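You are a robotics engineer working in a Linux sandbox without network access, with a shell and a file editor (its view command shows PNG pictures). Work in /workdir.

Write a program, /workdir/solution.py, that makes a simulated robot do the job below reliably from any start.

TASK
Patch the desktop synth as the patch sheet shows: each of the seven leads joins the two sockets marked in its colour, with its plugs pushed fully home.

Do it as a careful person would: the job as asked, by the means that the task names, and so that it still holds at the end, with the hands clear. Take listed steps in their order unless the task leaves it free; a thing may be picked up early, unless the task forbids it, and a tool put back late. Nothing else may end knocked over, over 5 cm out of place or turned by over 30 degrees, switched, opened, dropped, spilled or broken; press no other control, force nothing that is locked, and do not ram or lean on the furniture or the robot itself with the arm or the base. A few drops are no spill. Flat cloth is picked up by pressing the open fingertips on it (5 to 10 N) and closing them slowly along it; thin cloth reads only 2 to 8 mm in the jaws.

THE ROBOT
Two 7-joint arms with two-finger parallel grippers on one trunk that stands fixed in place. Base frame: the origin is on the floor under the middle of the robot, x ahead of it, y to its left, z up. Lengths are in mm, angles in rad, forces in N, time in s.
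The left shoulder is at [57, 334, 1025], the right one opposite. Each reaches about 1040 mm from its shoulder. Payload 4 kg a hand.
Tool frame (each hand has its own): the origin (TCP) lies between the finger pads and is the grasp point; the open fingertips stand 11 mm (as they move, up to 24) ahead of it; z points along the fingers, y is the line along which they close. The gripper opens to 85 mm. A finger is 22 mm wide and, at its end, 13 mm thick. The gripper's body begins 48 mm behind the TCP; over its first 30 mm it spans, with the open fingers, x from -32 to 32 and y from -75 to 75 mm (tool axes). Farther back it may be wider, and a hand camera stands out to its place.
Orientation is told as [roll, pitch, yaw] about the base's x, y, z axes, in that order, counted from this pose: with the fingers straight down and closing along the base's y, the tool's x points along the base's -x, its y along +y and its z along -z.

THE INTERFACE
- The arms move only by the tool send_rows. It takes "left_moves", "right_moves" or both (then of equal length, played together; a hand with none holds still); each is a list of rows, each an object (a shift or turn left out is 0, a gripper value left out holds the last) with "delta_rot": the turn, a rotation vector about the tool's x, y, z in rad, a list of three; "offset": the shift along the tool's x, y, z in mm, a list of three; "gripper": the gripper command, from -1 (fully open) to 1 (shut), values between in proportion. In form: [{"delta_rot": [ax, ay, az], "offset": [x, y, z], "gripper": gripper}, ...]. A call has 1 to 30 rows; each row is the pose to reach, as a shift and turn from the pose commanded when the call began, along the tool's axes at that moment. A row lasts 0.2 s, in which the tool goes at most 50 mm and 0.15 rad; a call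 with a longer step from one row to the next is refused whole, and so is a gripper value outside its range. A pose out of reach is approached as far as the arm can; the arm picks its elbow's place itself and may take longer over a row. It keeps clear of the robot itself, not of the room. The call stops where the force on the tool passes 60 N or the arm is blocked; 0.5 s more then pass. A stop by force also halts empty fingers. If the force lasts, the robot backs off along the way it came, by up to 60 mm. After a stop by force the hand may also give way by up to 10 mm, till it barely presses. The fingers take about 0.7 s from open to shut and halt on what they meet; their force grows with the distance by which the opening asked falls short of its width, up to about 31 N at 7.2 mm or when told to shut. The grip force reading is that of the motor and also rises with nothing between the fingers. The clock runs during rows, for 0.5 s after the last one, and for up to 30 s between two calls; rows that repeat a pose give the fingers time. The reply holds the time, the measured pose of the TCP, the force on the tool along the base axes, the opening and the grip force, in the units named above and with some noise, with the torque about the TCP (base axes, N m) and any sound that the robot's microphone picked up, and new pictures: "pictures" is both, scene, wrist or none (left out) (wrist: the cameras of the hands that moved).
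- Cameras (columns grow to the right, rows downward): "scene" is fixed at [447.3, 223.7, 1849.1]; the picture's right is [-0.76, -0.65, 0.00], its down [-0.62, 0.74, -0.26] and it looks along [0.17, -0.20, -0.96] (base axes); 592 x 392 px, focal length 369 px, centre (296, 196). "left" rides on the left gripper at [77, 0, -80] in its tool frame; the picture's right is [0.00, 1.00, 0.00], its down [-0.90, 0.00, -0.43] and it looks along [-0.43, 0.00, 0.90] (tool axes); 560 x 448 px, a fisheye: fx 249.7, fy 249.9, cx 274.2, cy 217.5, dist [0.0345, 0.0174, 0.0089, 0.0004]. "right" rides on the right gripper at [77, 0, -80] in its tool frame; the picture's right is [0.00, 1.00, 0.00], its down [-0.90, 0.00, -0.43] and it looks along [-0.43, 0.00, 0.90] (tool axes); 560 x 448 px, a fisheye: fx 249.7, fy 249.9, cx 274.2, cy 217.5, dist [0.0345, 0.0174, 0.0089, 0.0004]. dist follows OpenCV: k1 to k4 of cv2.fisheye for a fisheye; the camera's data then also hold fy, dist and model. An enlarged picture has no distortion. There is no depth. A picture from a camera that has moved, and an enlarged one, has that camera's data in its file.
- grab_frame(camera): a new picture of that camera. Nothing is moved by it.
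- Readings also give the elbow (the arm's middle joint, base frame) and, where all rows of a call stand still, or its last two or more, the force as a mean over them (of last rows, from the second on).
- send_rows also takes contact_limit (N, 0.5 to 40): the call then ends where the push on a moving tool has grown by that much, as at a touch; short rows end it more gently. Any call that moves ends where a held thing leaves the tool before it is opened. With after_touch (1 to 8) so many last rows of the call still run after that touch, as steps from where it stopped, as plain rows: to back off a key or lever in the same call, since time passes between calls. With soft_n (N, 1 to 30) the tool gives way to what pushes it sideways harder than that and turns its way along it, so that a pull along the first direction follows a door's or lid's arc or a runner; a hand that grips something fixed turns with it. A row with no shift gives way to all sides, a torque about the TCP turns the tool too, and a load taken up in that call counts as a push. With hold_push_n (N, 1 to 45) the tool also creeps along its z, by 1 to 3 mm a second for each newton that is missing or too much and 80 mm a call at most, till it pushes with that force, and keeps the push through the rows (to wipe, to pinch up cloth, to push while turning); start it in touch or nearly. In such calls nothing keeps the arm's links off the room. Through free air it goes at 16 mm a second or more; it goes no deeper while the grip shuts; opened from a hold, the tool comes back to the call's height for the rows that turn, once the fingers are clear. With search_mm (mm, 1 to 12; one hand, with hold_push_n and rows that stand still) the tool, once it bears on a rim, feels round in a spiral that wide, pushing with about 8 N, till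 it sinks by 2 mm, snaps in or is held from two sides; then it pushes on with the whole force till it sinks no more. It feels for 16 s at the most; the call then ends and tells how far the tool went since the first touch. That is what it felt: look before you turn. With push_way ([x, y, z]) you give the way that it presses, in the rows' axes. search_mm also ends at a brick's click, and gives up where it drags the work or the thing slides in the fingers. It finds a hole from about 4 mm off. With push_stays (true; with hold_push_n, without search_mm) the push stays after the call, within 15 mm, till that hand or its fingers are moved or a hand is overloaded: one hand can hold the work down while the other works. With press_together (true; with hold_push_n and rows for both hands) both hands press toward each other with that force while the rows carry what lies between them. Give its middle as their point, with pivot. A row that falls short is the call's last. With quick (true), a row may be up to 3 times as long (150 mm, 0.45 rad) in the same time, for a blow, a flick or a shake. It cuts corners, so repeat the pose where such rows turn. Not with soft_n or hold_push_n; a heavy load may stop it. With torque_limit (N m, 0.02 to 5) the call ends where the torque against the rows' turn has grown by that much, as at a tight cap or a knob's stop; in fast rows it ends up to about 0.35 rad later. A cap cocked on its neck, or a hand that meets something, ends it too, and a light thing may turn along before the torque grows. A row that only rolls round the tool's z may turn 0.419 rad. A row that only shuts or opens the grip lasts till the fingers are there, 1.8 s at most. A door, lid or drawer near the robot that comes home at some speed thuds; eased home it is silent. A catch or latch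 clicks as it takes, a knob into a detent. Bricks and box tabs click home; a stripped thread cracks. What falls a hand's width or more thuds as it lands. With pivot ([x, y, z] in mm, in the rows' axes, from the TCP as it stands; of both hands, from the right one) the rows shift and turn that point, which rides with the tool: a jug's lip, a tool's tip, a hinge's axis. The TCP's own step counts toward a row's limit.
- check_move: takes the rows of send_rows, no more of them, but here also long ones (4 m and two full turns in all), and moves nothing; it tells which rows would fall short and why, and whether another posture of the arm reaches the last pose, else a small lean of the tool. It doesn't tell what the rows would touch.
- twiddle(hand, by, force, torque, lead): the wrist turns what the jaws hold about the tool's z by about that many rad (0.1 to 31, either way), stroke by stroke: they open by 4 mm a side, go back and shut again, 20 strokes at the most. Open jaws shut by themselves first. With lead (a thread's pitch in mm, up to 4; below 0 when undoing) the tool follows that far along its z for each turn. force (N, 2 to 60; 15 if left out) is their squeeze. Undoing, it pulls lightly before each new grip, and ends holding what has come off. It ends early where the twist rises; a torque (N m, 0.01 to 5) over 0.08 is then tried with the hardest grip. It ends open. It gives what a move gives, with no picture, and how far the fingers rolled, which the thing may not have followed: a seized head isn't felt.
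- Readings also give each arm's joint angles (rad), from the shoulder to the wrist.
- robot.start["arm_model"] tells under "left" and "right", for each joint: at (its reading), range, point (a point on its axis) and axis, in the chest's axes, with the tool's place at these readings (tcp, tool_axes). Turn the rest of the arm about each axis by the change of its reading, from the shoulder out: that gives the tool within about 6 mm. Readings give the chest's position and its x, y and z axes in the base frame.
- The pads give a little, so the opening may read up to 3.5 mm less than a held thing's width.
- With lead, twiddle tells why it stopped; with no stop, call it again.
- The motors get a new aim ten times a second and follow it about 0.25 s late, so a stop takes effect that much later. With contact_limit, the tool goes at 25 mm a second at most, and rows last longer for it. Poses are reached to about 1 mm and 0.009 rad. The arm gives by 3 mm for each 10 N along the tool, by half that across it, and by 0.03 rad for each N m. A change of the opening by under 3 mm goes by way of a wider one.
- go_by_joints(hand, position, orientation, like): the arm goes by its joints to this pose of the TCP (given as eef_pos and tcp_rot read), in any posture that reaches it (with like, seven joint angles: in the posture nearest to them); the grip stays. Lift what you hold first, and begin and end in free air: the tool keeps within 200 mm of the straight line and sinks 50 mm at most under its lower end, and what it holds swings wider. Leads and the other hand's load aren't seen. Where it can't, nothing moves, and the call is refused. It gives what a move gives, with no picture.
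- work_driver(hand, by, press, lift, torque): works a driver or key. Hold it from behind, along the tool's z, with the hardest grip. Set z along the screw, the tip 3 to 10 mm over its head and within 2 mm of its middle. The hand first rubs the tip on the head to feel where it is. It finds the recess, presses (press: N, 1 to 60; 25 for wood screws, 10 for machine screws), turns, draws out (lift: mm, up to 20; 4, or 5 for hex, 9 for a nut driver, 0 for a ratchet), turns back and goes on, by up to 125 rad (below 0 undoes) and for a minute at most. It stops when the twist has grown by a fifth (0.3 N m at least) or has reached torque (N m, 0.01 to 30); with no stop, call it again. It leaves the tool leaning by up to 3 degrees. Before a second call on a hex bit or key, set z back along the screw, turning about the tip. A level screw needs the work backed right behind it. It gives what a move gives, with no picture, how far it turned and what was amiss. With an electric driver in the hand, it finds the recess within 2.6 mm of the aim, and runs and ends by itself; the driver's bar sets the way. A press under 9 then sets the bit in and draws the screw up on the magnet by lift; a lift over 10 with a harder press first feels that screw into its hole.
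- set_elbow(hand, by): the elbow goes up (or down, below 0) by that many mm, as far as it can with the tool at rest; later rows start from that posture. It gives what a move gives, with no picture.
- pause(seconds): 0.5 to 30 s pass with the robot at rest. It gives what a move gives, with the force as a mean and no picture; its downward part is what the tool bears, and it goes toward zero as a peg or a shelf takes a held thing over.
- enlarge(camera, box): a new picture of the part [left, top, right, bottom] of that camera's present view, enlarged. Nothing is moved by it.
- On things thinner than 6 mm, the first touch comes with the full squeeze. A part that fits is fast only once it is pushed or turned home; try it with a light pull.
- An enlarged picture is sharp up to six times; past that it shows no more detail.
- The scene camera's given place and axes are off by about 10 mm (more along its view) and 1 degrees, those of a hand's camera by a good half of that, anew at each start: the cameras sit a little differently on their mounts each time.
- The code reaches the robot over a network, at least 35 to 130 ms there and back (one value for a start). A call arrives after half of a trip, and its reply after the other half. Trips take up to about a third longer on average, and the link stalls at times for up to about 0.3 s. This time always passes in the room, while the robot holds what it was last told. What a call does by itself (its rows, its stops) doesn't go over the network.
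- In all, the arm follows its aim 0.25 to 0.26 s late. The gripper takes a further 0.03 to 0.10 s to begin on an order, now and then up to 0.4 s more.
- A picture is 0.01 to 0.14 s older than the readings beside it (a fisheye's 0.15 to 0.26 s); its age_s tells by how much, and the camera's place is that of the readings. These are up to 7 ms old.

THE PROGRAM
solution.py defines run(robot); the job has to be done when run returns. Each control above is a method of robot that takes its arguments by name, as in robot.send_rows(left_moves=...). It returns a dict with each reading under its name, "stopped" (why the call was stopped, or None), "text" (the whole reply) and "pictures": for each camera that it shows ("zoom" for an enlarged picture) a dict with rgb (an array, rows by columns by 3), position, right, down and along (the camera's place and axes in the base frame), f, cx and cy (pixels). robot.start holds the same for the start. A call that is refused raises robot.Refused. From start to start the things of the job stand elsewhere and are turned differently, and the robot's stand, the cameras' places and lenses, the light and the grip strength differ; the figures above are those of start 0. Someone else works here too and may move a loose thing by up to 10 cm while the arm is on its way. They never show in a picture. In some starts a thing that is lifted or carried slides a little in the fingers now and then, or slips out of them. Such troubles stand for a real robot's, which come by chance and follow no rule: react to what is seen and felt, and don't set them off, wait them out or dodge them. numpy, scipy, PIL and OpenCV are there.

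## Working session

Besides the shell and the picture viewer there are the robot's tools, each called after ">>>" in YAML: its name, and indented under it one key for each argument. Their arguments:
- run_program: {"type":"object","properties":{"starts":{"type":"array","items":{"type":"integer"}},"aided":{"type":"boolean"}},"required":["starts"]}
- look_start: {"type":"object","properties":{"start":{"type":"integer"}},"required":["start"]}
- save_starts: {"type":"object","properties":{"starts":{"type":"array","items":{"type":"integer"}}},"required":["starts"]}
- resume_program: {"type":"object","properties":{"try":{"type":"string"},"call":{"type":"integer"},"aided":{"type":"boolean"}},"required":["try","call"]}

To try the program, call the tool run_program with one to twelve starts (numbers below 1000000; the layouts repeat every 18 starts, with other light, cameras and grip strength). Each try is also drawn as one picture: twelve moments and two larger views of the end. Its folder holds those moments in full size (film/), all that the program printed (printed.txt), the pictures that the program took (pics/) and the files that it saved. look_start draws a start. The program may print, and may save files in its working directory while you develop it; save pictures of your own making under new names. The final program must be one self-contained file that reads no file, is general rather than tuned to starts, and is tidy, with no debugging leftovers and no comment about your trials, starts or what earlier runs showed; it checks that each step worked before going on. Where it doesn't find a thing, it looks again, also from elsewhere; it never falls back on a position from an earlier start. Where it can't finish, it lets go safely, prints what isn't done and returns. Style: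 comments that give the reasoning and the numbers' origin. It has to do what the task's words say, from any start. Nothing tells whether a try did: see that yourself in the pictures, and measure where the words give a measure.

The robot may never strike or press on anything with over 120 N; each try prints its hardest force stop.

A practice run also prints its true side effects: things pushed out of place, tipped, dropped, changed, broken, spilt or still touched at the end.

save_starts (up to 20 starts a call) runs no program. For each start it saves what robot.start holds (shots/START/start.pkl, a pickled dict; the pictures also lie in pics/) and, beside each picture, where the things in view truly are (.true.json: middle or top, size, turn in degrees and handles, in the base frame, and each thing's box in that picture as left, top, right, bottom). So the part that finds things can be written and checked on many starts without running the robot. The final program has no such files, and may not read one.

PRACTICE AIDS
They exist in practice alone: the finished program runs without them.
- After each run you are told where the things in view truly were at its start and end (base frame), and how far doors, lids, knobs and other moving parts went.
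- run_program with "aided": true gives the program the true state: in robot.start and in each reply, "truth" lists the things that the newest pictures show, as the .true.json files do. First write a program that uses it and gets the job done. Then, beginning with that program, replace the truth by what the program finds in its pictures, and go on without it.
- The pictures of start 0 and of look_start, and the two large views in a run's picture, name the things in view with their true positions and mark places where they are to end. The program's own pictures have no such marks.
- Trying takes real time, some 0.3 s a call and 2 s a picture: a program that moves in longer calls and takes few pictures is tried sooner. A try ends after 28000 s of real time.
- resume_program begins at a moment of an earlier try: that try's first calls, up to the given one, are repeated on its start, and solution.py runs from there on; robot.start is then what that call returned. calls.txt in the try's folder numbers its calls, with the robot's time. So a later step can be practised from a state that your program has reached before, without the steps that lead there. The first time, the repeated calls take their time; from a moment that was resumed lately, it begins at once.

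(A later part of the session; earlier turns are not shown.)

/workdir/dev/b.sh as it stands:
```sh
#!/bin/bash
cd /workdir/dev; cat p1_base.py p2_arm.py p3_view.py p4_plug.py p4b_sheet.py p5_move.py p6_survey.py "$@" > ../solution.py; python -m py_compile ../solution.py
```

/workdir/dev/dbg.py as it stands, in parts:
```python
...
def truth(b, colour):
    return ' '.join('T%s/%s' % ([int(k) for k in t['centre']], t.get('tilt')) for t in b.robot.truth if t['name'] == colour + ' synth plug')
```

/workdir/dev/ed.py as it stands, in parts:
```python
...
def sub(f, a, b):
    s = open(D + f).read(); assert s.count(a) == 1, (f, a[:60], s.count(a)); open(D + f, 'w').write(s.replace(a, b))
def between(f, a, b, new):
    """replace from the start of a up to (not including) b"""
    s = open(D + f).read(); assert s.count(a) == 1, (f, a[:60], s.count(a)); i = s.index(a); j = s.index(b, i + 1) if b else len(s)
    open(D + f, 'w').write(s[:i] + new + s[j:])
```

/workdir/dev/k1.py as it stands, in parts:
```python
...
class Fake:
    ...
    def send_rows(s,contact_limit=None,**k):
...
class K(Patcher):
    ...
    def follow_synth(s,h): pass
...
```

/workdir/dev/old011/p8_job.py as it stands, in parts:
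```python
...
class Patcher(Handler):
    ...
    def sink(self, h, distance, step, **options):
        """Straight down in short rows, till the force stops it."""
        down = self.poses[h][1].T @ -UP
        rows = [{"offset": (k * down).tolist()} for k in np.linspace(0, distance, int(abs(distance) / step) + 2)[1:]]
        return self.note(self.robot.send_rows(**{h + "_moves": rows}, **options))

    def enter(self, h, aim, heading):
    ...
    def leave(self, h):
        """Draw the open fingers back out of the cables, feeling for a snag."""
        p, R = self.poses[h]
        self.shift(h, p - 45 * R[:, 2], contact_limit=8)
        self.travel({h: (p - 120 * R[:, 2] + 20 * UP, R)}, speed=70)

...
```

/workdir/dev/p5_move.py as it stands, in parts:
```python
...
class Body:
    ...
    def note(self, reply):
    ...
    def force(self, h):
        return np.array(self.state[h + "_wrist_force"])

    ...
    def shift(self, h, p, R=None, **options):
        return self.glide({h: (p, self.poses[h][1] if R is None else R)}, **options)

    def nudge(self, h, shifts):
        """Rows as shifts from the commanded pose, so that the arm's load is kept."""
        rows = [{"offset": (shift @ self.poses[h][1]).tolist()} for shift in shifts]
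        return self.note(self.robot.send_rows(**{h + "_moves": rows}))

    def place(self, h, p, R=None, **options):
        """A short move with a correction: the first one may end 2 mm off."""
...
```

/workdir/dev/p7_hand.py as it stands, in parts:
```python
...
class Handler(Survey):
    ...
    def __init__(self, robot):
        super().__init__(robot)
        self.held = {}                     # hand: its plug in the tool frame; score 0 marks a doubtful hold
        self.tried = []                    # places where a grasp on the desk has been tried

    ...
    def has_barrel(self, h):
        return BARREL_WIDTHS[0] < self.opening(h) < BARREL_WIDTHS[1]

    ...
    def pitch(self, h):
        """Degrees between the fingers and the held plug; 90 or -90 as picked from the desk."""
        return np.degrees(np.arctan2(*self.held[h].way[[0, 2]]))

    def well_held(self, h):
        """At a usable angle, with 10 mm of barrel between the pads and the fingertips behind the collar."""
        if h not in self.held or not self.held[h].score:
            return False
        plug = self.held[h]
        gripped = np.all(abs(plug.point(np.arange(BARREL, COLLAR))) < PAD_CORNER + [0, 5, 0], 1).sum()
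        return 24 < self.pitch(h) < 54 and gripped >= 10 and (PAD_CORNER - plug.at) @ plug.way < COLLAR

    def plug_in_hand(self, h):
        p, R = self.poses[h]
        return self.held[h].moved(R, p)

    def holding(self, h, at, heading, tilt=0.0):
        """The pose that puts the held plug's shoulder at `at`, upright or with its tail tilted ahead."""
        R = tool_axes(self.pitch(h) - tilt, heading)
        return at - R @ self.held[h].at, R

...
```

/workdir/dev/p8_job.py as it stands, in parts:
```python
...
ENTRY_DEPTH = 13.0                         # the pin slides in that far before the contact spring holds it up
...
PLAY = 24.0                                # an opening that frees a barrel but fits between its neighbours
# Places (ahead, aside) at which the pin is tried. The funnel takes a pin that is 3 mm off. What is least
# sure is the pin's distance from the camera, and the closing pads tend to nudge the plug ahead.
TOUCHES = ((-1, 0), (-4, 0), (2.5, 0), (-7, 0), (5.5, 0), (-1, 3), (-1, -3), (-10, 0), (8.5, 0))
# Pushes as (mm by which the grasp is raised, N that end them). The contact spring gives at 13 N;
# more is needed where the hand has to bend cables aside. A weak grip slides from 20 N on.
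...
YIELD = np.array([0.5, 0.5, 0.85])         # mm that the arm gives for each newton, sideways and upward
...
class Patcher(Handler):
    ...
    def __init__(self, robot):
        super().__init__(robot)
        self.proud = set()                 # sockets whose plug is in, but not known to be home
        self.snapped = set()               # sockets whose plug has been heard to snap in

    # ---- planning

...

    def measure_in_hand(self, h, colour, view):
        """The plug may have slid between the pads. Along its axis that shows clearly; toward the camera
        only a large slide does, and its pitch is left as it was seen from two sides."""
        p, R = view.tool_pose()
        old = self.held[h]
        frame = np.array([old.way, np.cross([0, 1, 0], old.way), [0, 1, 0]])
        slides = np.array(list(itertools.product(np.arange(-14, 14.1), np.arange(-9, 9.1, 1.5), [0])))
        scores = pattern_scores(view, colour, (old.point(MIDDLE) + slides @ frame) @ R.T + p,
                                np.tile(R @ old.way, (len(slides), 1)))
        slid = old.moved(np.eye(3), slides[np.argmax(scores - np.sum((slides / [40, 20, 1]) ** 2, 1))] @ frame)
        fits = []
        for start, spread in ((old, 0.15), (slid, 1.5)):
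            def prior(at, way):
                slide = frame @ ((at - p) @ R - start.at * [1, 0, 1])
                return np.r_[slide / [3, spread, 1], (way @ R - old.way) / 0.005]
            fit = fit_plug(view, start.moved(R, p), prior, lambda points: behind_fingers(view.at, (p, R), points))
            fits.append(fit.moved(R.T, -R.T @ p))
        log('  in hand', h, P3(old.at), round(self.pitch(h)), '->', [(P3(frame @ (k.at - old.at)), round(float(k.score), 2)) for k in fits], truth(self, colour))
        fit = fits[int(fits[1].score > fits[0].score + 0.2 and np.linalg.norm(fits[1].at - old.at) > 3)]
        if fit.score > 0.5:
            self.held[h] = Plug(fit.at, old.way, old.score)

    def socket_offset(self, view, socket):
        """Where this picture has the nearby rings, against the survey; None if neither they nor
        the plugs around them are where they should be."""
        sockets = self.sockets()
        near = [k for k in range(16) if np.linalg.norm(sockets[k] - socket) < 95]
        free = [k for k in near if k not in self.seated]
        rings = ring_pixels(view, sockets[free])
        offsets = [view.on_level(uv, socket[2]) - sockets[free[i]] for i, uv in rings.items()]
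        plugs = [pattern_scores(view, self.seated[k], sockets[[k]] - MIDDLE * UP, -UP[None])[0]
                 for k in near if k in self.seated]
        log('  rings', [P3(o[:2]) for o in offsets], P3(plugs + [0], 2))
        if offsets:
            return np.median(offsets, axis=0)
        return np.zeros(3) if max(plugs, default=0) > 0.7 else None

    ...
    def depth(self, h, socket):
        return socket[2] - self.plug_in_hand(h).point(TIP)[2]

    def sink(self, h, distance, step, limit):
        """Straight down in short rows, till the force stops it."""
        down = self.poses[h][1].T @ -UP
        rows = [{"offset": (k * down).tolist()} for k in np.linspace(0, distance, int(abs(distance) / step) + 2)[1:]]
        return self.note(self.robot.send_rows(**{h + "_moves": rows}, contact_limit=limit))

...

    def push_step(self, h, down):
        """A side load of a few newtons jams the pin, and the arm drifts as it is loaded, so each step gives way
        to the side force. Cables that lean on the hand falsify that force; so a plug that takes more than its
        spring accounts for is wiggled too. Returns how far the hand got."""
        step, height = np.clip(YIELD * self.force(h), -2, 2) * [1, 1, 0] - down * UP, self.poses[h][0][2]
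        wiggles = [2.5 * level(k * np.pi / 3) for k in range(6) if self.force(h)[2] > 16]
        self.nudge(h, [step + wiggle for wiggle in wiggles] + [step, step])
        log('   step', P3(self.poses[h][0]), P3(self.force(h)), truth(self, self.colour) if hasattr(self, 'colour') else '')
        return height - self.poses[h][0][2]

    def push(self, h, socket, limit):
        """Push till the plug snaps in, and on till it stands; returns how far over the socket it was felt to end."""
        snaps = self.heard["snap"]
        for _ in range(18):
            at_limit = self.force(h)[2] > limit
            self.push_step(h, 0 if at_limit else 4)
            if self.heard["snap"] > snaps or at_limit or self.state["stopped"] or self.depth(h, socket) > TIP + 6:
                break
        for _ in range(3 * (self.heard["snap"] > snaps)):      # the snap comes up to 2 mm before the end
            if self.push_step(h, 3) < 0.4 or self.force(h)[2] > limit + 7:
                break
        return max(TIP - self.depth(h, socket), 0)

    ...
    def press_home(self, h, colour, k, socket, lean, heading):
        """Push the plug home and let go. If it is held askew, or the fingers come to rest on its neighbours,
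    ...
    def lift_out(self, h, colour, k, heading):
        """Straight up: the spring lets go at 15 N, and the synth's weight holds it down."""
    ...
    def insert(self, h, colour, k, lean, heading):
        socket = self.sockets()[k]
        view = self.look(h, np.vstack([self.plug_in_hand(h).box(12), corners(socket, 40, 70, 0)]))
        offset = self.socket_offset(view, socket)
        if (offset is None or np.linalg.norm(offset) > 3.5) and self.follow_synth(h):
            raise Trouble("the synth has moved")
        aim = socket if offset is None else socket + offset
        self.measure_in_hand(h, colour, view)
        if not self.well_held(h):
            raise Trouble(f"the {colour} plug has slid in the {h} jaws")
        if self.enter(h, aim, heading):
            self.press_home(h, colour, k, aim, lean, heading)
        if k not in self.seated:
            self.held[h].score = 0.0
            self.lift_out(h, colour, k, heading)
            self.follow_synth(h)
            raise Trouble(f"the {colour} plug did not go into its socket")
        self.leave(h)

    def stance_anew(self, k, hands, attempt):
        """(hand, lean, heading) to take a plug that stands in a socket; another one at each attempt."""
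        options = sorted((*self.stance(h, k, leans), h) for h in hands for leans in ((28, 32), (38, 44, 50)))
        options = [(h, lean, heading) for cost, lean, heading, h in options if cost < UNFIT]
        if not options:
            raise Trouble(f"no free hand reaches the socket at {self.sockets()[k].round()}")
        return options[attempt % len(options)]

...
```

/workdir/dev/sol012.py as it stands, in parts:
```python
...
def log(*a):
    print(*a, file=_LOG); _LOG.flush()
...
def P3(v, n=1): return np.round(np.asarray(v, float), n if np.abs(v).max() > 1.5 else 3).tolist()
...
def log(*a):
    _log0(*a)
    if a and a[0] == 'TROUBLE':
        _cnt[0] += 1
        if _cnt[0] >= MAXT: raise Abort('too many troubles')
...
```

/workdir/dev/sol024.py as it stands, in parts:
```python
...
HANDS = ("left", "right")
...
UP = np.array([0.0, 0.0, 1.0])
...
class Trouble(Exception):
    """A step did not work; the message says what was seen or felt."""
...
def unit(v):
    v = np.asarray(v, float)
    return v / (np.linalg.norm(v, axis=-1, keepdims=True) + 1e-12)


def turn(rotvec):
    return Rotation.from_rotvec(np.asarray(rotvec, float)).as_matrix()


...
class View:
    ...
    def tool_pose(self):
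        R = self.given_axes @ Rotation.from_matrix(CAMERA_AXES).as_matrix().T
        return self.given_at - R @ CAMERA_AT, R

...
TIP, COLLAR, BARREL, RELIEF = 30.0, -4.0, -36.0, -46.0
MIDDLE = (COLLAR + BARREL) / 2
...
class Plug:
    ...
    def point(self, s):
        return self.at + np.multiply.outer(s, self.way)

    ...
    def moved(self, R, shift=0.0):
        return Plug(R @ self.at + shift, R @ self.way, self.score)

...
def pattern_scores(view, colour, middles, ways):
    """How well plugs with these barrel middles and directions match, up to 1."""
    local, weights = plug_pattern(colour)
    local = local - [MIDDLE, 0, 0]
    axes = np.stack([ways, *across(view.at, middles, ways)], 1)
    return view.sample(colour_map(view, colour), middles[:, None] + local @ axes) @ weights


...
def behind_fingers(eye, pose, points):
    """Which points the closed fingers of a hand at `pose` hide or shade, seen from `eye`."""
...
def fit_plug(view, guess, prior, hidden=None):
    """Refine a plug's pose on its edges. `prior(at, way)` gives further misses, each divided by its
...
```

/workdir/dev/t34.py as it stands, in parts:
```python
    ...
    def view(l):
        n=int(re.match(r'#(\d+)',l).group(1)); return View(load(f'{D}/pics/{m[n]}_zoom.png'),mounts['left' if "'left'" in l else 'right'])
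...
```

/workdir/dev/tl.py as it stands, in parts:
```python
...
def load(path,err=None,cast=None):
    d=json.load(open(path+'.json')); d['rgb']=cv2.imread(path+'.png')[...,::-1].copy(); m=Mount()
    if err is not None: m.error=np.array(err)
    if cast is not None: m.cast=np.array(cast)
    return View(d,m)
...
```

```bash
cd /workdir; cat > dev/t49.py <<'EOF'
exec(open('/workdir/dev/tl.py').read())
D=[o for o in pickle.load(open('/workdir/dev/ins3.pkl','rb')) if 'e' in o]
for o in D:
    t=o['touches'][-1]; dz=[(30-(t['rel'][2]+s['p'][2]-t['p'][2]),s['F'][2]) for s in o['steps']]
    k=[i for i,(d,f) in enumerate(dz) if f>7.5][0]
    o['d9']=dz[k][0]-0.35*(dz[k][1]-8)
d0=np.median([o['d9'] for o in D]); print(d0,np.percentile([o['d9'] for o in D],[1,5,25,75,95,99]))
T=np.array([[o['slide'][0]-(o['d9']-d0),o['e'][0]+o['slide'][1]] for o in D])
def ev(name,f,verbose=False):
    E=np.array([f(o) for o in D]); r=T-E
    print('%-28s along %.2f %.2f n>3.5: %d | dist %.2f %.2f n>3: %d n>4.5: %d'%(name,r[:,0].mean(),r[:,0].std(),(abs(r[:,0])>3.5).sum(),r[:,1].mean(),r[:,1].std(),(abs(r[:,1])>3).sum(),(abs(r[:,1])>4.5).sum()))
    if verbose:
        for o,x,t in zip(D,r,T):
            if abs(x[0])>3.5 or abs(x[1])>4: print('   ',o['run'],o['lead'],o['n'],'true',t,'err',x,o['fits']); print(o['multi'][:,2:].T)
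ev('now',lambda o:o['slide'][:2]-[0,1])
def rule(pm,pa,pd,sh,b,starts=range(7),mn=0.5):
    def f(o):
        m=o['multi'][list(starts)]; s=m[:,5]+pm*m[:,6]*(o['lead']!='white' or W)-pa*abs(m[:,2])-pd*np.maximum(m[:,3],0)
        x=m[s.argmax()]
        if x[5]<mn: return np.array([0,-1.])
        d=sh*min(x[3],1)+b
        return np.array([x[2]+(d-x[3])*-RAY,d])
    return f
for RAY in (0,0.3,0.55):
  W=1; ev('ray %s'%RAY,rule(.3,.02,.02,.6,.5))
RAY=0.3
for W in (0,1):
  for pm in (0,.15,.3):
    for pa in (0,.015,.03): ev('W%d pm%s pa%s'%(W,pm,pa),rule(pm,pa,.02,.6,.5))
W=1
for pd in (0,.02,.05): ev('pd%s'%pd,rule(.15,.015,pd,.6,.5))
for sh,b in ((.5,.3),(.6,.7),(.7,1),(.8,1.3)): ev('sh%s'%sh,rule(.15,.015,.02,sh,b))
for st in ((1,3,5),(0,2,4,6),(2,3,4,5),(1,2,3,4,5,6),(2,3,4,5,6)): ev('st%s'%(st,),rule(.15,.015,.02,.6,.5,st))
ev('final',rule(.15,.015,.02,.6,.5),True)
EOF
python dev/t49.py
```

```text
18.214999999999968 [ 9.58 12.43 17.22 19.67 20.98 21.43]
now                          along 0.32 2.53 n>3.5: 22 | dist 0.64 2.41 n>3: 47 n>4.5: 17
ray 0                        along -0.41 2.53 n>3.5: 30 | dist 0.18 1.70 n>3: 14 n>4.5: 6
ray 0.3                      along 0.07 2.53 n>3.5: 23 | dist 0.18 1.70 n>3: 14 n>4.5: 6
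ray 0.55                     along 0.46 2.55 n>3.5: 26 | dist 0.18 1.70 n>3: 14 n>4.5: 6
W0 pm0 pa0                   along -0.02 3.04 n>3.5: 33 | dist 0.26 1.82 n>3: 16 n>4.5: 8
W0 pm0 pa0.015               along 0.02 2.51 n>3.5: 24 | dist 0.16 1.69 n>3: 14 n>4.5: 5
W0 pm0 pa0.03                along 0.08 2.52 n>3.5: 23 | dist 0.16 1.70 n>3: 14 n>4.5: 6
W0 pm0.15 pa0                along 0.05 2.90 n>3.5: 29 | dist 0.19 1.73 n>3: 14 n>4.5: 6
W0 pm0.15 pa0.015            along 0.02 2.51 n>3.5: 24 | dist 0.16 1.69 n>3: 14 n>4.5: 5
W0 pm0.15 pa0.03             along 0.09 2.51 n>3.5: 23 | dist 0.16 1.70 n>3: 14 n>4.5: 6
W0 pm0.3 pa0                 along 0.03 2.70 n>3.5: 28 | dist 0.18 1.73 n>3: 14 n>4.5: 6
W0 pm0.3 pa0.015             along 0.05 2.49 n>3.5: 23 | dist 0.18 1.68 n>3: 14 n>4.5: 5
W0 pm0.3 pa0.03              along 0.10 2.50 n>3.5: 22 | dist 0.18 1.70 n>3: 14 n>4.5: 6
W1 pm0 pa0                   along -0.02 3.04 n>3.5: 33 | dist 0.26 1.82 n>3: 16 n>4.5: 8
W1 pm0 pa0.015               along 0.02 2.51 n>3.5: 24 | dist 0.16 1.69 n>3: 14 n>4.5: 5
W1 pm0 pa0.03                along 0.08 2.52 n>3.5: 23 | dist 0.16 1.70 n>3: 14 n>4.5: 6
W1 pm0.15 pa0                along 0.02 2.87 n>3.5: 28 | dist 0.18 1.72 n>3: 14 n>4.5: 6
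W1 pm0.15 pa0.015            along 0.01 2.51 n>3.5: 24 | dist 0.16 1.70 n>3: 14 n>4.5: 5
W1 pm0.15 pa0.03             along 0.09 2.51 n>3.5: 23 | dist 0.16 1.70 n>3: 14 n>4.5: 6
W1 pm0.3 pa0                 along -0.02 2.67 n>3.5: 28 | dist 0.18 1.72 n>3: 14 n>4.5: 6
W1 pm0.3 pa0.015             along 0.04 2.49 n>3.5: 23 | dist 0.17 1.68 n>3: 14 n>4.5: 5
W1 pm0.3 pa0.03              along 0.09 2.50 n>3.5: 22 | dist 0.17 1.70 n>3: 14 n>4.5: 6
pd0                          along 0.05 2.55 n>3.5: 25 | dist 0.13 1.73 n>3: 14 n>4.5: 6
pd0.02                       along 0.01 2.51 n>3.5: 24 | dist 0.16 1.70 n>3: 14 n>4.5: 5
pd0.05                       along 0.06 2.49 n>3.5: 22 | dist 0.23 1.68 n>3: 14 n>4.5: 5
sh0.5                        along 0.04 2.51 n>3.5: 24 | dist 0.08 1.69 n>3: 16 n>4.5: 4
sh0.6                        along 0.07 2.51 n>3.5: 25 | dist -0.04 1.70 n>3: 14 n>4.5: 5
sh0.7                        along 0.08 2.50 n>3.5: 26 | dist -0.06 1.73 n>3: 15 n>4.5: 4
sh0.8                        along 0.08 2.50 n>3.5: 25 | dist -0.08 1.81 n>3: 22 n>4.5: 5
st(1, 3, 5)                  along -0.06 2.65 n>3.5: 28 | dist 0.12 1.72 n>3: 16 n>4.5: 5
st(0, 2, 4, 6)               along 0.15 2.61 n>3.5: 26 | dist 0.17 1.69 n>3: 16 n>4.5: 6
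st(2, 3, 4, 5)               along 0.03 2.51 n>3.5: 24 | dist 0.13 1.66 n>3: 14 n>4.5: 5
st(1, 2, 3, 4, 5, 6)         along 0.01 2.51 n>3.5: 24 | dist 0.15 1.69 n>3: 14 n>4.5: 5
st(2, 3, 4, 5, 6)            along 0.00 2.52 n>3.5: 25 | dist 0.13 1.66 n>3: 14 n>4.5: 5
final                        along 0.01 2.51 n>3.5: 24 | dist 0.16 1.70 n>3: 14 n>4.5: 5
    020_start184 blue 325 true [ 5.59 -3.92] err [ 6.11 -2.39] [([-0.504, -0.085, -0.309], 0.62), ([-0.0, -3.1, -0.2], 0.96)]
[[-8.09 -8.09  0.03  0.04  0.05  5.92 13.03]
 [-5.04 -5.02 -3.33 -3.37 -3.4  -3.11 -5.13]
 [-0.13 -0.13 -0.17 -0.17 -0.17 -0.24 -0.26]
 [ 0.57  0.57  0.92  0.96  0.96  0.67  0.38]
 [ 0.62  0.62  1.    1.    1.    0.8   0.41]]
    020_start184 purple 433 true [-0.58 -0.59] err [-3.75 -1.69] [([-0.0, -0.0, 2.0], 0.69), ([-0.3, 0.6, 2.0], 0.67)]
[[ -7.07 -13.83   0.1    0.12   0.14   3.07   4.14]
 [ -3.66   9.34  -0.34  -0.37  -0.41   1.45   0.17]
 [  0.54   0.1    1.99   1.99   1.99   1.94   0.05]
 [  0.48   0.7    0.69   0.69   0.69   0.78   0.48]
 [  0.64   0.26   0.87   0.87   0.87   0.79   0.55]]
    020_start198 blue 606 true [ 6.5  -1.79] err [ 6.28 -1.68] [([-0.093, -0.041, 1.081], 0.8), ([0.308, -0.746, 1.084], 0.75)]
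[[-9.07 -6.52  0.14  0.49  0.52  3.01  3.08]
 [-5.12 -2.12 -0.44 -1.02 -1.07  1.24  1.14]
 [-0.27 -0.58  1.05  1.09  1.1   0.99  0.98]
 [ 0.48  0.48  0.68  0.8   0.8   0.64  0.64]
 [ 0.49  0.4   0.79  0.8   0.8   0.62  0.61]]
    020_start199 green 405 true [ 7.15 -1.03] err [7.37 0.43] [([-1.061, -0.023, -0.95], 0.73), ([0.018, -1.498, -0.762], 0.5)]
[[-8.97 -8.88  0.09  0.32  0.07  0.33 10.8 ]
 [-6.04 -7.52 -1.66 -3.27 -1.74 -3.27 -8.45]
 [ 0.06  0.03 -0.67 -0.58 -0.86 -0.59 -0.34]
 [ 0.74  0.59  0.57  0.64  0.56  0.64  0.49]
 [ 0.45  0.44  1.    1.    1.    1.    0.74]]
    020_start206 green 499 true [5.21 1.6 ] err [6.89 1.32] [([-1.5, 0.0, -0.8], 0.67), ([-1.399, -0.53, -0.791], 0.73)]
[[-12.38  -1.54  -1.48  -0.82   1.8    2.47   9.03]
 [ -2.66  -0.21  -0.37  -0.45   0.44   0.74  -9.14]
 [  0.78  -0.78  -0.78  -0.78  -0.72  -0.71  -0.8 ]
 [  0.45   0.67   0.73   0.67   0.69   0.73   0.45]
 [  0.19   1.     1.     1.     0.9    0.9    0.74]]
    020_start207 orange 597 true [ 5.64 -1.18] err [ 7.67 -0.68] [([-2.5, -0.0, 1.0], 0.49), ([-2.4, -0.3, 1.0], 0.49)]
[[-5.71 -1.68 -1.44 -5.27 -1.93  3.23  3.15]
 [-6.91 -1.66 -2.23  7.05  4.15 -3.2  -3.07]
 [ 1.31  1.05  1.09  0.75  0.56  1.44  1.26]
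 [ 0.44  0.65  0.57  0.47  0.46  0.5   0.46]
 [ 0.72  0.88  0.88  0.68  0.79  0.76  0.78]]
    021_start237 green 182 true [3.95 0.18] err [4.66 0.19] [([-0.672, -0.101, -0.265], 0.98), ([-0.456, -0.849, -0.238], 0.9)]
[[ -9.04 -11.88  -0.45  -0.45  -0.45   3.49   8.22]
 [ -8.19   2.01  -0.88  -0.85  -0.85  -1.49  -1.3 ]
 [ -0.74  -2.05  -0.24  -0.24  -0.24  -0.24  -0.29]
 [  0.41   0.55   0.9    0.91   0.98   0.7    0.62]
 [  0.32   0.17   1.     1.     1.     0.9    0.68]]
    021_start241 white 281 true [7.18 1.35] err [5.09 3.77] [([0.467, -0.009, 0.887], 0.6), ([11.1, -2.4, 0.5], 0.44)]
[[-12.34  -4.89  -3.81   2.77   2.82  -2.11   8.13]
 [  2.14  -6.68   8.67  -4.8   -4.86  13.47   1.14]
 [ -0.98  -1.04   0.59   1.06   1.06  -0.01   0.66]
 [  0.58   0.49   0.64   0.65   0.65   0.63   0.38]
 [ -0.12  -0.09  -0.2    0.1    0.1   -0.19   0.03]]
    021_start241 green 466 true [8.87 4.44] err [10.83  5.17] [([-2.1, -0.0, 0.2], 0.72), ([-2.7, 3.2, 0.3], 0.68)]
[[ -6.24  -4.82  -1.56  -2.72  -1.54   2.24  15.34]
 [ -3.27  -1.74  -2.06   3.43   2.22   1.55 -10.67]
 [ -0.06   0.04   0.17   0.36   0.3    0.26   0.69]
 [  0.66   0.75   0.72   0.71   0.67   0.66   0.59]
 [  0.85   0.9    0.96   0.91   0.82   0.81   0.25]]
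    021_start244 blue 422 true [ 8.83 -3.95] err [ 4.96 -0.34] [([0.939, -0.044, -1.478], 0.49), ([3.3, -4.4, -1.1], 0.6)]
[[-18.55 -18.56  -1.84   3.99   4.09   4.85   6.69]
 [ 11.93  11.95   1.65  -5.66  -5.81  -6.85  -5.8 ]
 [  0.46   0.47  -0.73  -1.04  -1.04  -1.02  -1.05]
 [  0.73   0.73   0.58   0.53   0.6    0.73   0.48]
 [  0.03   0.03   0.87   0.93   0.93   0.93   0.85]]
    021_start265 yellow 97 true [  6.94 -10.  ] err [ 6.76 -2.87] [([1.6, -0.0, 1.0], 0.67), ([1.9, -0.7, 1.0], 0.67)]
[[-10.08  -0.73   1.85   1.85   1.88   1.9    8.45]
 [ -5.27  -8.4  -12.72 -12.72  -0.65  -0.7   -7.06]
 [  0.76   0.62   0.74   0.74   0.99   0.99   0.78]
 [  0.7    0.72   1.     1.     0.67   0.67   0.6 ]
 [  0.54   0.99   1.     1.     0.84   0.84   0.7 ]]
    021_start265 yellow 139 true [ 0.12 -0.01] err [-4.   -1.11] [([2.0, -0.0, -0.7], 0.54), ([2.5, -0.7, -0.7], 0.6)]
[[-9.64 -7.97  3.26  2.73  2.52  4.06  1.35]
 [-6.13 -7.63 -4.42 -2.08 -0.63  1.28  6.25]
 [-0.33 -1.6  -0.36 -0.64 -0.68 -0.77 -0.94]
 [ 0.47  0.3   0.61  0.57  0.57  0.68  0.58]
 [ 0.26  0.29  0.94  0.94  0.94  0.84  0.9 ]]
    021_start265 green 217 true [-2.72  5.93] err [-3.07  4.83] [([0.486, 0.091, -0.473], 0.71), ([-0.2, 2.0, -0.6], 0.86)]
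[[ -6.92  -7.11  -0.37  -0.37  -0.37   3.01   5.76]
 [-11.73 -11.03   3.52   3.5    3.5    2.94   2.95]
 [ -0.88   1.94  -0.61  -0.61  -0.61  -0.57  -0.56]
 [  0.48   0.35   0.86   0.86   0.86   0.69   0.65]
 [  0.21   0.17   0.94   0.94   0.94   0.83   0.73]]
    022_start270 green 447 true [ 1.62 -0.78] err [ 4.17 -1.17] [([-2.4, -0.0, -0.5], 0.98), ([-2.4, -0.1, -0.5], 0.99)]
[[-7.83 -4.91 -2.25 -2.38 -1.3   0.03  3.45]
 [-8.31  3.64 -0.91 -0.17  0.31  2.09  7.  ]
 [-0.28 -0.32 -0.48 -0.48 -0.53 -0.35 -0.03]
 [ 0.62  0.61  0.89  0.99  0.89  0.65  0.55]
 [ 0.61  0.98  1.    1.    1.    0.9   0.72]]
    022_start270 green 547 true [ 7.   -2.28] err [ 5.57 -0.44] [([0.836, -0.06, 0.748], 0.59), ([2.1, -3.7, 0.6], 0.83)]
[[-11.44  -3.43  -1.96   2.04   2.04   5.84   5.93]
 [ -4.73  -4.64  -3.    -3.9   -3.89  -3.16  -3.35]
 [ -0.56   0.62   0.65   0.58   0.58   0.61   0.61]
 [  0.52   0.58   0.64   0.83   0.83   0.53   0.53]
 [  0.26   0.82   0.83   1.     1.     0.87   0.86]]
    022_start270 blue 721 true [6.94 1.47] err [4.57 2.01] [([1.9, -0.0, 0.7], 0.82), ([2.7, -1.4, 0.7], 0.84)]
[[-9.35 -5.78 -2.08  2.73  2.74  2.74  5.62]
 [-5.48 -3.95 -5.97 -1.73 -1.75 -1.76  0.09]
 [-1.08 -1.14  0.49  0.64  0.64  0.64  0.73]
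 [ 0.37  0.45  0.54  0.9   0.9   0.9   0.61]
 [ 0.56  0.7   0.7   0.7   0.7   0.7   0.52]]
    022_start273 white 443 true [ 6.36 -0.57] err [7.17 0.98] [([0.552, 0.051, 0.402], 0.64), ([14.4, 2.6, 1.0], 0.37)]
[[-8.53 -0.32 -0.24  0.46 -0.5  -0.49 14.28]
 [-2.78 -3.25 -3.42  0.2   2.81  2.8  -5.3 ]
 [ 0.44  0.35  0.35  0.44  0.42  0.42  2.23]
 [ 0.48  0.75  0.82  0.65  0.74  0.74  0.43]
 [-0.32 -0.48 -0.47 -0.46 -0.5  -0.5  -0.24]]
    022_start274 green 426 true [-1.83  5.7 ] err [0.11 6.91] [([-2.5, -0.0, 0.6], 0.71), ([-4.8, 3.8, 0.4], 0.66)]
[[-7.24 -1.45 -4.89 -4.91  1.81  8.52 10.69]
 [-4.56 -2.85  3.91  3.95  4.4  -3.54 -6.33]
 [ 0.91  0.76  0.35  0.37  0.15  1.83  1.67]
 [ 0.54  0.7   0.61  0.66  0.57  0.46  0.47]
 [ 0.65  0.98  0.98  0.98  0.75  0.54  0.49]]
    022_start277 purple 186 true [0.15 2.03] err [-3.92  2.23] [([3.1, -0.0, -0.5], 0.83), ([4.3, -1.0, -0.5], 0.88)]
[[ -8.3   -0.67  -4.62  -1.65   4.36   4.36   4.37]
 [ -6.05 -12.38  -0.84   7.55  -1.17  -1.16  -1.2 ]
 [ -1.34  -0.76  -1.81  -0.15  -0.5   -0.5   -0.5 ]
 [  0.52   0.38   0.49   0.67   0.88   0.88   0.82]
 [  0.17   0.42   0.58   0.88   0.96   0.96   0.96]]
    022_start278 orange 343 true [ 6.52 -1.64] err [ 3.93 -2.58] [([-1.107, -0.028, 0.256], 0.61), ([0.2, -3.4, 0.3], 0.75)]
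[[-12.16  -7.98   1.18   1.14   1.23   2.65  12.31]
 [ -3.64  -1.37  -4.93  -4.88  -5.02   0.74  -5.04]
 [  0.32   0.22   0.34   0.34   0.32   0.28   0.34]
 [  0.51   0.46   0.6    0.6    0.6    0.73   0.31]
 [  0.37   0.73   0.94   0.94   0.94   0.88   0.61]]
    022_start278 red 611 true [ 7.83 -2.18] err [5.04 1.36] [([0.792, -0.089, -0.233], 0.52), ([3.6, -5.9, -0.2], 0.87)]
[[ -6.58 -10.97  -4.64   3.76   3.76   7.58   7.13]
 [-10.89  -2.48  -6.76  -6.73  -6.73  -6.66  -5.63]
 [ -0.28   1.31  -0.37  -0.15  -0.15  -0.18  -0.19]
 [  0.49   0.48   0.45   0.83   0.83   0.64   0.69]
 [  0.44   0.35   0.63   0.99   0.99   0.9    0.9 ]]
    022_start279 green 248 true [ 6.86 -2.02] err [6.72 0.9 ] [([-1.358, -0.086, -0.647], 0.71), ([-0.3, -3.0, -0.3], 0.64)]
[[-10.08   0.98  -0.24  -0.23   0.85   4.32   9.19]
 [ -3.67  -5.7   -3.03  -3.05  -5.08  -1.89  -7.96]
 [  0.11   0.02  -0.31  -0.31  -0.1   -0.58   0.13]
 [  0.64   0.92   0.64   0.64   0.85   0.58   0.5 ]
 [  0.52   0.99   0.98   0.98   0.99   0.86   0.74]]
    022_start282 blue 401 true [ 1.74 -3.74] err [ 2.03 -4.54] [([-0.148, 0.026, -0.12], 0.51), ([-0.275, 0.618, -0.068], 0.59)]
[[-6.92  0.96  0.97 -0.22 -0.2   0.68 10.69]
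 [-5.17 -5.42 -5.43  0.54  0.5   2.88 -7.22]
 [-0.39 -0.47 -0.47 -0.09 -0.09  0.15 -0.13]
 [ 0.5   0.57  0.57  0.59  0.59  0.56  0.31]
 [ 0.73  1.    1.    0.98  0.98  0.9   0.68]]
    022_start282 purple 510 true [0.31 0.9 ] err [-4.52  0.63] [([1.252, 0.002, 1.429], 0.68), ([0.3, 2.1, 1.2], 0.61)]
[[-8.89 -8.16 -5.07  0.22  0.21  0.37  5.02]
 [-5.84  0.31 -0.61  2.41  2.45  2.13 -0.4 ]
 [-0.78  1.44 -0.81  1.18  1.16  1.22  1.41]
 [ 0.38  0.46  0.5   0.56  0.57  0.57  0.65]
 [-0.06  0.59  0.12  0.96  0.96  0.96  0.86]]
    023_start292 yellow 128 true [ 7.39 -6.77] err [ 6.55 -1.92] [([0.271, -0.01, 0.275], 0.74), ([-0.5, -2.4, 0.2], 0.76)]
[[-10.98  -9.16   2.07   2.03  -0.25  -0.23   9.32]
 [  6.28   3.93  -8.91  -8.8    2.88   2.84  -5.29]
 [  0.4    0.17   0.14   0.14   0.4    0.4    0.03]
 [  0.44   0.55   0.86   0.86   0.62   0.67   0.61]
 [  0.69   0.68   0.99   0.99   0.88   0.88   0.68]]
    023_start293 blue 513 true [8.77 2.17] err [9.52 4.85] [([-2.3, -0.0, -1.1], 0.46), ([-0.5, -4.1, -1.4], 0.6)]
[[ -7.5   -2.15  -0.05  -0.05   0.02  10.22  14.62]
 [ -6.48  -0.04  -5.14  -5.14  -5.29  -8.6  -10.94]
 [  0.71  -1.1   -1.34  -1.34  -1.34  -0.62  -0.72]
 [  0.44   0.46   0.6    0.6    0.6    0.49   0.34]
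 [  0.72   0.99   0.99   0.99   0.99   0.58   0.41]]
    023_start297 yellow 115 true [ 3.56 -6.64] err [-4.45 -1.4 ] [([0.1, -0.0, 1.6], 0.58), ([3.8, -5.2, 1.3], 0.58)]
[[-12.47  -5.96   0.23   4.4    4.5    9.31  12.06]
 [  0.88  -4.81  -0.89  -8.03  -8.18  -9.56  -9.81]
 [ -0.23  -0.77  -1.36   1.55   1.54   1.66   1.67]
 [  0.55   0.5    0.36   0.69   0.69   0.97   0.68]
 [  0.23   0.43   0.53   0.95   0.95   0.76   0.59]]
```

```bash
cd /workdir; mkdir -p dev/old024 && cp dev/p*.py dev/old024/; cat dev/ed.py; grep -n -A32 "def follow_synth" dev/p6_survey.py; cat >> dev/t49.py <<'EOF'
print('-----')
def rule2(sh,b,clip):
    def f(o):
        m=o['multi'][2:6]; s=m[:,5]+.3*m[:,6]-.02*abs(m[:,2])-.02*np.maximum(m[:,3],0)
        x=m[s.argmax()]
        if x[5]<.5: return np.array([0,-1.])
        d=sh*min(x[3],clip)+b
        return np.array([x[2]-(d-x[3])*.6,d])
    return f
for a in ((.6,.5,1),(.6,.5,99),(.55,.5,99),(.5,.3,99),(.6,.7,99)): ev(str(a),rule2(*a))
EOF
python dev/t49.py | tail -6
```

```text
D = '/workdir/dev/'
def sub(f, a, b):
    s = open(D + f).read(); assert s.count(a) == 1, (f, a[:60], s.count(a)); open(D + f, 'w').write(s.replace(a, b))
def between(f, a, b, new):
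    """replace from the start of a up to (not including) b"""
    s = open(D + f).read(); assert s.count(a) == 1, (f, a[:60], s.count(a)); i = s.index(a); j = s.index(b, i + 1) if b else len(s)
    open(D + f, 'w').write(s[:i] + new + s[j:])
106:    def follow_synth(self, h):
107-        """The synth stands loose on the desk. Look from where the hand is, and tell whether it has moved."""
108-        x, y, z, _ = self.room.synth
109-        view = self.look(h, corners([x, y, z + 15], 110, 230, 15))
110-        score, rough, grid = find_sockets(view, z, (x - 140, x + 140, y - 260, y + 260), [1.0],
111-                                          self.seated, self.room.synth)
112-        free = [k for k in range(16) if k not in self.seated]
113-        seen = {free[i]: view.on_level(uv, z) for i, uv in ring_pixels(view, grid[free]).items()}
114-
115-        def misses(change):                # the search is good to 2 mm and 0.01 rad, a ring to 0.5 mm
116-            grid = socket_grid(rough + change)
117-            return np.concatenate([change / [2, 2, 0.01, 0.01]] + [(at - grid[k]) / 0.5 for k, at in seen.items()])
118-
119-        pose = rough + least_squares(misses, np.zeros(4), loss="soft_l1").x
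120-        moved = np.linalg.norm(socket_grid(pose) - self.sockets(), axis=1).max()
121-        log('  synth check', h, round(float(score), 2), len(seen), P3(pose - self.room.synth), round(moved, 1))
122-        if score < 0.2 or moved < (3.5 if len(seen) > 3 else 6):
123-            return False
124-        log('SYNTH MOVED')
125-        self.room.synth = pose
126-        return True
127-
128-    def check_synth(self):
129-        """With empty hands: look at the whole synth, as in the calibration, past wide open fingers."""
130-        for h in sorted(HANDS, key=lambda h: -SIDE[h] * self.room.synth[1]):
131-            self.rest(OTHER[h])
132-            if self.among_cables(h):
133-                self.leave(h)
134-            self.open_wide(h)
135-            if self.view_from(h, self.room.synth[:3], 310, (15, 22, 28), (10, 20), above=0.15):
136-                return self.follow_synth(h)
137-        return False
138-
-----
(0.6, 0.5, 1)                along 0.54 2.56 n>3.5: 25 | dist 0.15 1.67 n>3: 14 n>4.5: 6
(0.6, 0.5, 99)               along 0.57 2.54 n>3.5: 23 | dist 0.11 1.66 n>3: 14 n>4.5: 4
(0.55, 0.5, 99)              along 0.65 2.55 n>3.5: 24 | dist -0.03 1.65 n>3: 14 n>4.5: 5
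(0.5, 0.3, 99)               along 0.61 2.57 n>3.5: 24 | dist 0.04 1.65 n>3: 16 n>4.5: 3
(0.6, 0.7, 99)               along 0.69 2.54 n>3.5: 24 | dist -0.09 1.66 n>3: 14 n>4.5: 5
```

```bash
cd /workdir; cat > dev/x1.py <<'EOF'
import sys; sys.path.insert(0,'/workdir/dev')
from ed import *
F='p8_job.py'
between(F,'# Places (ahead, aside) at which','# Pushes as','''# Places (ahead, aside) at which the pin is tried. The funnel takes a pin that is 2.5 mm off,
# and what is least sure is the pin's distance from the camera.
TOUCHES = ((0, 0), (-3.5, 0), (3.5, 0), (0, -3), (0, 3), (-7, 0), (7, 0),
           (-3.5, -3), (-3.5, 3), (3.5, -3), (3.5, 3), (-10, 0))
''')
sub(F,'''        self.snapped = set()               # sockets whose plug has been heard to snap in
''','''        self.snapped = set()               # sockets whose plug has been heard to snap in
        self.asides = {h: [0.0] for h in HANDS}    # how far beside its aim each hand has found the holes
''')
between(F,'    def measure_in_hand','    def socket_offset','''    def measure_in_hand(self, h, colour, view):
        """The plug may have slid between the pads; its pitch is left as it was seen from two sides.
        Returns the share of its edges that fit. Those of its collar are only 4 mm apart and easily
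        mistaken for each other, so the fit starts from several places."""
        p, R = view.tool_pose()
        old = self.held[h].moved(R, p)
        frame = np.array([old.way, np.cross(R[:, 1], old.way), R[:, 1]])       # along it, nearer, aside

        def matches(slides):
            return pattern_scores(view, colour, old.point(MIDDLE) + slides @ frame, np.tile(old.way, (len(slides), 1)))

        def fit_from(start):
            return fit_plug(view, old.moved(np.eye(3), start @ frame),
                            lambda at, way: np.r_[(frame @ (at - old.at) - start) / [4, 3, 1], (way - old.way) / 0.005],
                            lambda points: behind_fingers(view.at, (p, R), points))

        slides = np.array(list(itertools.product(np.arange(-14, 14.1), np.arange(-9, 9.1, 1.5), [0])))
        by_colour = slides[np.argmax(matches(slides) - np.sum((slides / [40, 20, 1]) ** 2, 1))]
        fits = [fit_from(start) for start in np.array([by_colour] + [[along, -3, 0] for along in (-3, 0, 3, 6)])]
        slides = np.array([frame @ (fit.at - old.at) for fit in fits])
        rare = abs(slides[:, 0]) + np.maximum(slides[:, 1], 0)     # closing pads nudge a plug away, if at all
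        best = np.argmax([fit.score for fit in fits] + 0.3 * matches(slides) - 0.02 * rare)
        log('  in hand', h, P3(self.held[h].at), round(self.pitch(h)), '->', [(P3(s), round(float(k.score), 2)) for s, k in zip(slides, fits)], best, truth(self, colour))
        if fits[best].score > 0.5:
            # Only its size tells its distance, and that overstates a slide: touches bear out 0.6 of it.
            sight = unit(fits[best].point(MIDDLE) - view.at)
            at = fits[best].at + (0.5 - 0.4 * slides[best, 1]) * sight / (sight @ frame[1])
            self.held[h].at = (at - p) @ R
        return fits[best].score

''')
between(F,'    def sink(self','    def push_step','''    def sink(self, h, distance, step, limit, aside=0.0):
        """Straight down in short rows, till the force stops it."""
        depths = np.linspace(0, distance, int(abs(distance) / step) + 2)[1:]
        return self.nudge(h, [aside - depth * UP for depth in depths], contact_limit=limit)

    def way_given(self, h):
        """The level shift that takes the side force off the hand."""
        return np.clip(YIELD * self.force(h), -2, 2) * [1, 1, 0]

    def touch(self, h, aim):
        """Let the pin down lightly, and tell whether it has gone in. The funnel draws it over the hole
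        but may stop it there, so the hand gives way to that pull and goes on for as long as it gains."""
        for again in (False, True, True):
            before = self.depth(h, aim)
            self.sink(h, ENTRY_DEPTH - before, 2.5, 7, again * self.way_given(h))
            log('   sunk', P3(self.plug_in_hand(h).at - aim), P3(self.force(h)))
            if not before + 1 < self.depth(h, aim) < 7:
                break
        return self.depth(h, aim) > 7 and self.has_barrel(h)

    def enter(self, h, aim, heading):
        """Find the hole by light touches. What is left of a camera's error sideways is the same
        at every socket, so the holes that were found before set the aim right."""
        p, R = self.holding(h, aim + (TIP + 5) * UP, heading)
        p += np.median(self.asides[h]) * R[:, 1]
        if self.shift(h, p, R, contact_limit=8)["stopped"]:
            p[2] = self.poses[h][0][2] + 5
        for ahead, aside in TOUCHES:
            spot = p + turn(np.radians(heading) * UP) @ [ahead, aside, 0]
            if not self.has_barrel(h) or self.depth(h, aim) < -20:
                break
            if np.linalg.norm((self.poses[h][0] - spot)[:2]) > 0.8:
                self.place(h, spot, R)
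            entered = self.touch(h, aim)
            log('  entered', ahead, aside, P3(self.plug_in_hand(h).at - aim), P3(self.force(h)), round(np.median(self.asides[h]), 1))
            if entered:
                self.asides[h].append((self.plug_in_hand(h).at + self.way_given(h) - aim) @ R[:, 1])
                return True
            self.shift(h, spot, speed=40)
        return False

''')
sub(F,'''        step, height = np.clip(YIELD * self.force(h), -2, 2) * [1, 1, 0] - down * UP, self.poses[h][0][2]
''','''        step, height = self.way_given(h) - down * UP, self.poses[h][0][2]
''')
sub(F,'''        snaps = self.heard["snap"]
        for _ in range(18):
            at_limit = self.force(h)[2] > limit
            self.push_step(h, 0 if at_limit else 4)
            if self.heard["snap"] > snaps or at_limit or self.state["stopped"] or self.depth(h, socket) > TIP + 6:
                break
''','''        snaps, start = self.heard["snap"], self.poses[h][0]
        for _ in range(18):
            at_limit = self.force(h)[2] > limit
            self.push_step(h, 0 if at_limit else 4)
            if self.heard["snap"] > snaps or at_limit or self.state["stopped"] or self.depth(h, socket) > TIP + 6:
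                break
            if np.linalg.norm((self.poses[h][0] - start)[:2]) > 10:    # a pin that is in keeps the hand nearer
                return TIP
''')
between(F,'        self.measure_in_hand(h, colour, view)\n','    def stance_anew','''        if self.measure_in_hand(h, colour, view) < 0.65 and self.held[h].score < 1:
            self.held[h].score = 0.0       # the touches that missed may have turned it
        if not self.well_held(h):
            raise Trouble(f"the {colour} plug has slid in the {h} jaws")
        entered = self.enter(h, aim, heading)
        if entered:
            self.press_home(h, colour, k, aim, lean, heading)
        if k not in self.seated:           # a hold gets a second chance if the pin has only missed
            self.held[h].score = 0.0 if entered else self.held[h].score - 0.5
            self.lift_out(h, colour, k, heading)
            self.follow_synth(h)
            raise Trouble(f"the {colour} plug did not go into its socket")
        self.leave(h)

''')
sub('p5_move.py','''    def nudge(self, h, shifts):''','''    def nudge(self, h, shifts, **options):''')
sub('p5_move.py','''        return self.note(self.robot.send_rows(**{h + "_moves": rows}))
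''','''        return self.note(self.robot.send_rows(**{h + "_moves": rows}, **options))
''')
sub('p7_hand.py','''# hand: its plug in the tool frame; score 0 marks a doubtful hold''','''# hand: its plug in the tool frame; the score is the trust in that hold''')
EOF
python dev/x1.py; grep -n "held\[.*\] = \|\.score" dev/p7_hand.py dev/p8_job.py | cut -c1-170; cat dev/k1.py | head -50
```

```text
dev/p7_hand.py:43:        self.held[h] = Plug(local.at * [1, 0, 1], local.way * [1, 0, 1], 1.0)     # the pads centre it
dev/p7_hand.py:57:                self.held[h].score = 0.0
dev/p7_hand.py:65:        if h not in self.held or not self.held[h].score:
dev/p7_hand.py:129:                         3 * (1 - plug.score), roll / 400, 0.3 * twist ** 2,
dev/p7_hand.py:166:            if plug.score > 0.5 and np.linalg.norm(plug.point(MIDDLE) - middle) < 13:
dev/p7_hand.py:271:            if guess.score and not tilt:   # where the colour is drowned by the background, the edges still show
dev/p7_hand.py:275:                log('   cand', tilt, P3(fit.point(PAD_ON)), P3(fit.way), round(float(plug.score), 2), round(float(fit.score), 2))
dev/p7_hand.py:276:                if plug.score + fit.score > 1.15 and allowed(fit.point(MIDDLE), 1.5 * margin + 25):
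dev/p7_hand.py:279:                    ranks.append(fit.score + 0.5 * match - abs(tilt) / 400)
dev/p7_hand.py:285:        log('  hanging', h, P3(fit.point(PAD_ON)), P3(fit.way), round(float(fit.score), 2), round(float(max(ranks)), 2), truth(self, colour))
dev/p8_job.py:68:        self.held[h].score = 0.0           # not with the plug held at this angle
dev/p8_job.py:108:        best = np.argmax([fit.score for fit in fits] + 0.3 * matches(slides) - 0.02 * rare)
dev/p8_job.py:109:        log('  in hand', h, P3(self.held[h].at), round(self.pitch(h)), '->', [(P3(s), round(float(k.score), 2)) for s, k in zip(slides, fits)], best, tr
dev/p8_job.py:110:        if fits[best].score > 0.5:
dev/p8_job.py:115:        return fits[best].score
dev/p8_job.py:141:        log('  standing', colour, round(float(scores.max()), 2), P3(tries[scores > scores.max() - 0.02].mean(0)), [(P3(f.at - socket), round(float(f.sco
dev/p8_job.py:142:        fit = fits[int(fits[1].score > fits[0].score + 0.08)]
dev/p8_job.py:143:        return (fit.at[2] - socket[2], fit.score) if fit.score > 0.5 and scores.max() > 0.25 else (None, 0)
dev/p8_job.py:281:        if self.measure_in_hand(h, colour, view) < 0.65 and self.held[h].score < 1:
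dev/p8_job.py:282:            self.held[h].score = 0.0       # the touches that missed may have turned it
dev/p8_job.py:289:            self.held[h].score = 0.0 if entered else self.held[h].score - 0.5
# kinematics-only stand-in: checks code paths and postures
import sys,pickle,json,glob,os; sys.path.insert(0,'/workdir'); os.chdir('/tmp')
import solution as S
from solution import *
LOGS=[]
S.log=lambda *a: LOGS.append(' '.join(map(str,a)))
class Fake:
    class Refused(Exception): pass
    def __init__(s,n):
        s.start=pickle.load(open(f'/workdir/shots/{n}/start.pkl','rb')); s.truth=[]
        chest=np.array(s.start['chest position']); s.arms={h:Arm(s.start['arm_model'][h],chest) for h in HANDS}
        s.q={h:np.array(s.start[h+'_joint angles']) for h in HANDS}; s.w={h:85. for h in HANDS}; s.t=0; s.worst=[]
        s.pose={h:(np.array(s.start[h+'_eef_pos']),Rotation.from_euler('xyz',s.start[h+'_tcp_rot']).as_matrix()@TOOL_ZERO) for h in HANDS}
    def reply(s,**k):
        r=dict(time=round(s.t,1),stopped=None,**k)
        for h in HANDS:
            r.update({h+'_eef_pos':s.pose[h][0],h+'_tcp_rot':Rotation.from_matrix(s.pose[h][1]@TOOL_ZERO).as_euler('xyz'),h+'_joint angles':s.q[h],h+'_width':s.w[h],h+'_wrist_force':[0,0,0]})
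        return r
    def pause(s,seconds): s.t+=seconds; return s.reply()
    def go_by_joints(s,hand,position,orientation,like):
        s.t+=1.5+abs(np.array(like)-s.q[hand]).max(); s.q[hand]=np.array(like); s.pose[hand]=(np.array(position),Rotation.from_euler('xyz',orientation).as_matrix()@TOOL_ZERO); return s.reply()
    def send_rows(s,contact_limit=None,**k):
        paths={}; dt=0
        for h in HANDS:
            if h+'_moves' not in k: continue
            row=k[h+'_moves'][-1]; p,R=s.pose[h]; off=R@np.array(row.get('offset',[0,0,0.]))
            p2,R2=p+off,R@turn(row.get('delta_rot',[0,0,0]))
            if contact_limit and contact_limit>20 and off[2]<0: p2=p+off*(1-14/-off[2])
            dt=max(dt,.2*len(k[h+'_moves']),np.linalg.norm(off)/25*bool(contact_limit))
            if 'gripper' in row: s.w[h]=max(14.,(1-row['gripper'])*42.5)
            paths[h]=s.arms[h].track(s.q[h][None],p2,R2)[:,0]; s.pose[h]=(p2,R2)
        s.t+=dt+.8
        for i in np.linspace(0,1,8):
            q=dict(s.q); q.update({h:P[int(i*(len(P)-1))] for h,P in paths.items()})
            for h in paths:
                balls=s.arms[h].balls(q[h])[0]; room=(s.b.room.distance(balls)-RADII); o=s.arms[OTHER[h]].balls(q[OTHER[h]])[0]
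                apart=(np.linalg.norm(balls[:,None]-o,axis=-1)-RADII[:,None]-RADII).min()
                fr=[f.name for f in __import__('traceback').extract_stack()[:-1] if f.name not in('glide','travel','shift','thread','swing_to','place')][-1]
                s.worst.append((fr,h,round(room[4:].min()),round(apart),round(float(s.arms[h].slack(q[h]).min()),2),round(float(q[h][3]),2),round(float(q[h][5]),2)))
        for h,P in paths.items():
            err=np.linalg.norm(s.arms[h].forward(P[-1])[2][0]-s.pose[h][0])
            if err>8: LOGS.append(f'SHORT {fr} {h} {err:.0f} {s.pose[h][0].round()}')
            s.q[h]=P[-1]
        return s.reply()
class K(Patcher):
    def look(s,h,points): return None
    def frame(s,h): return None
    def find_wall(s,v): s.room.walls[0]=s.room.synth[1]-525
    def see_again(s,v,c,chosen): return chosen
    def plugs_on_desk(s,view,colour): return s.true[colour]
```

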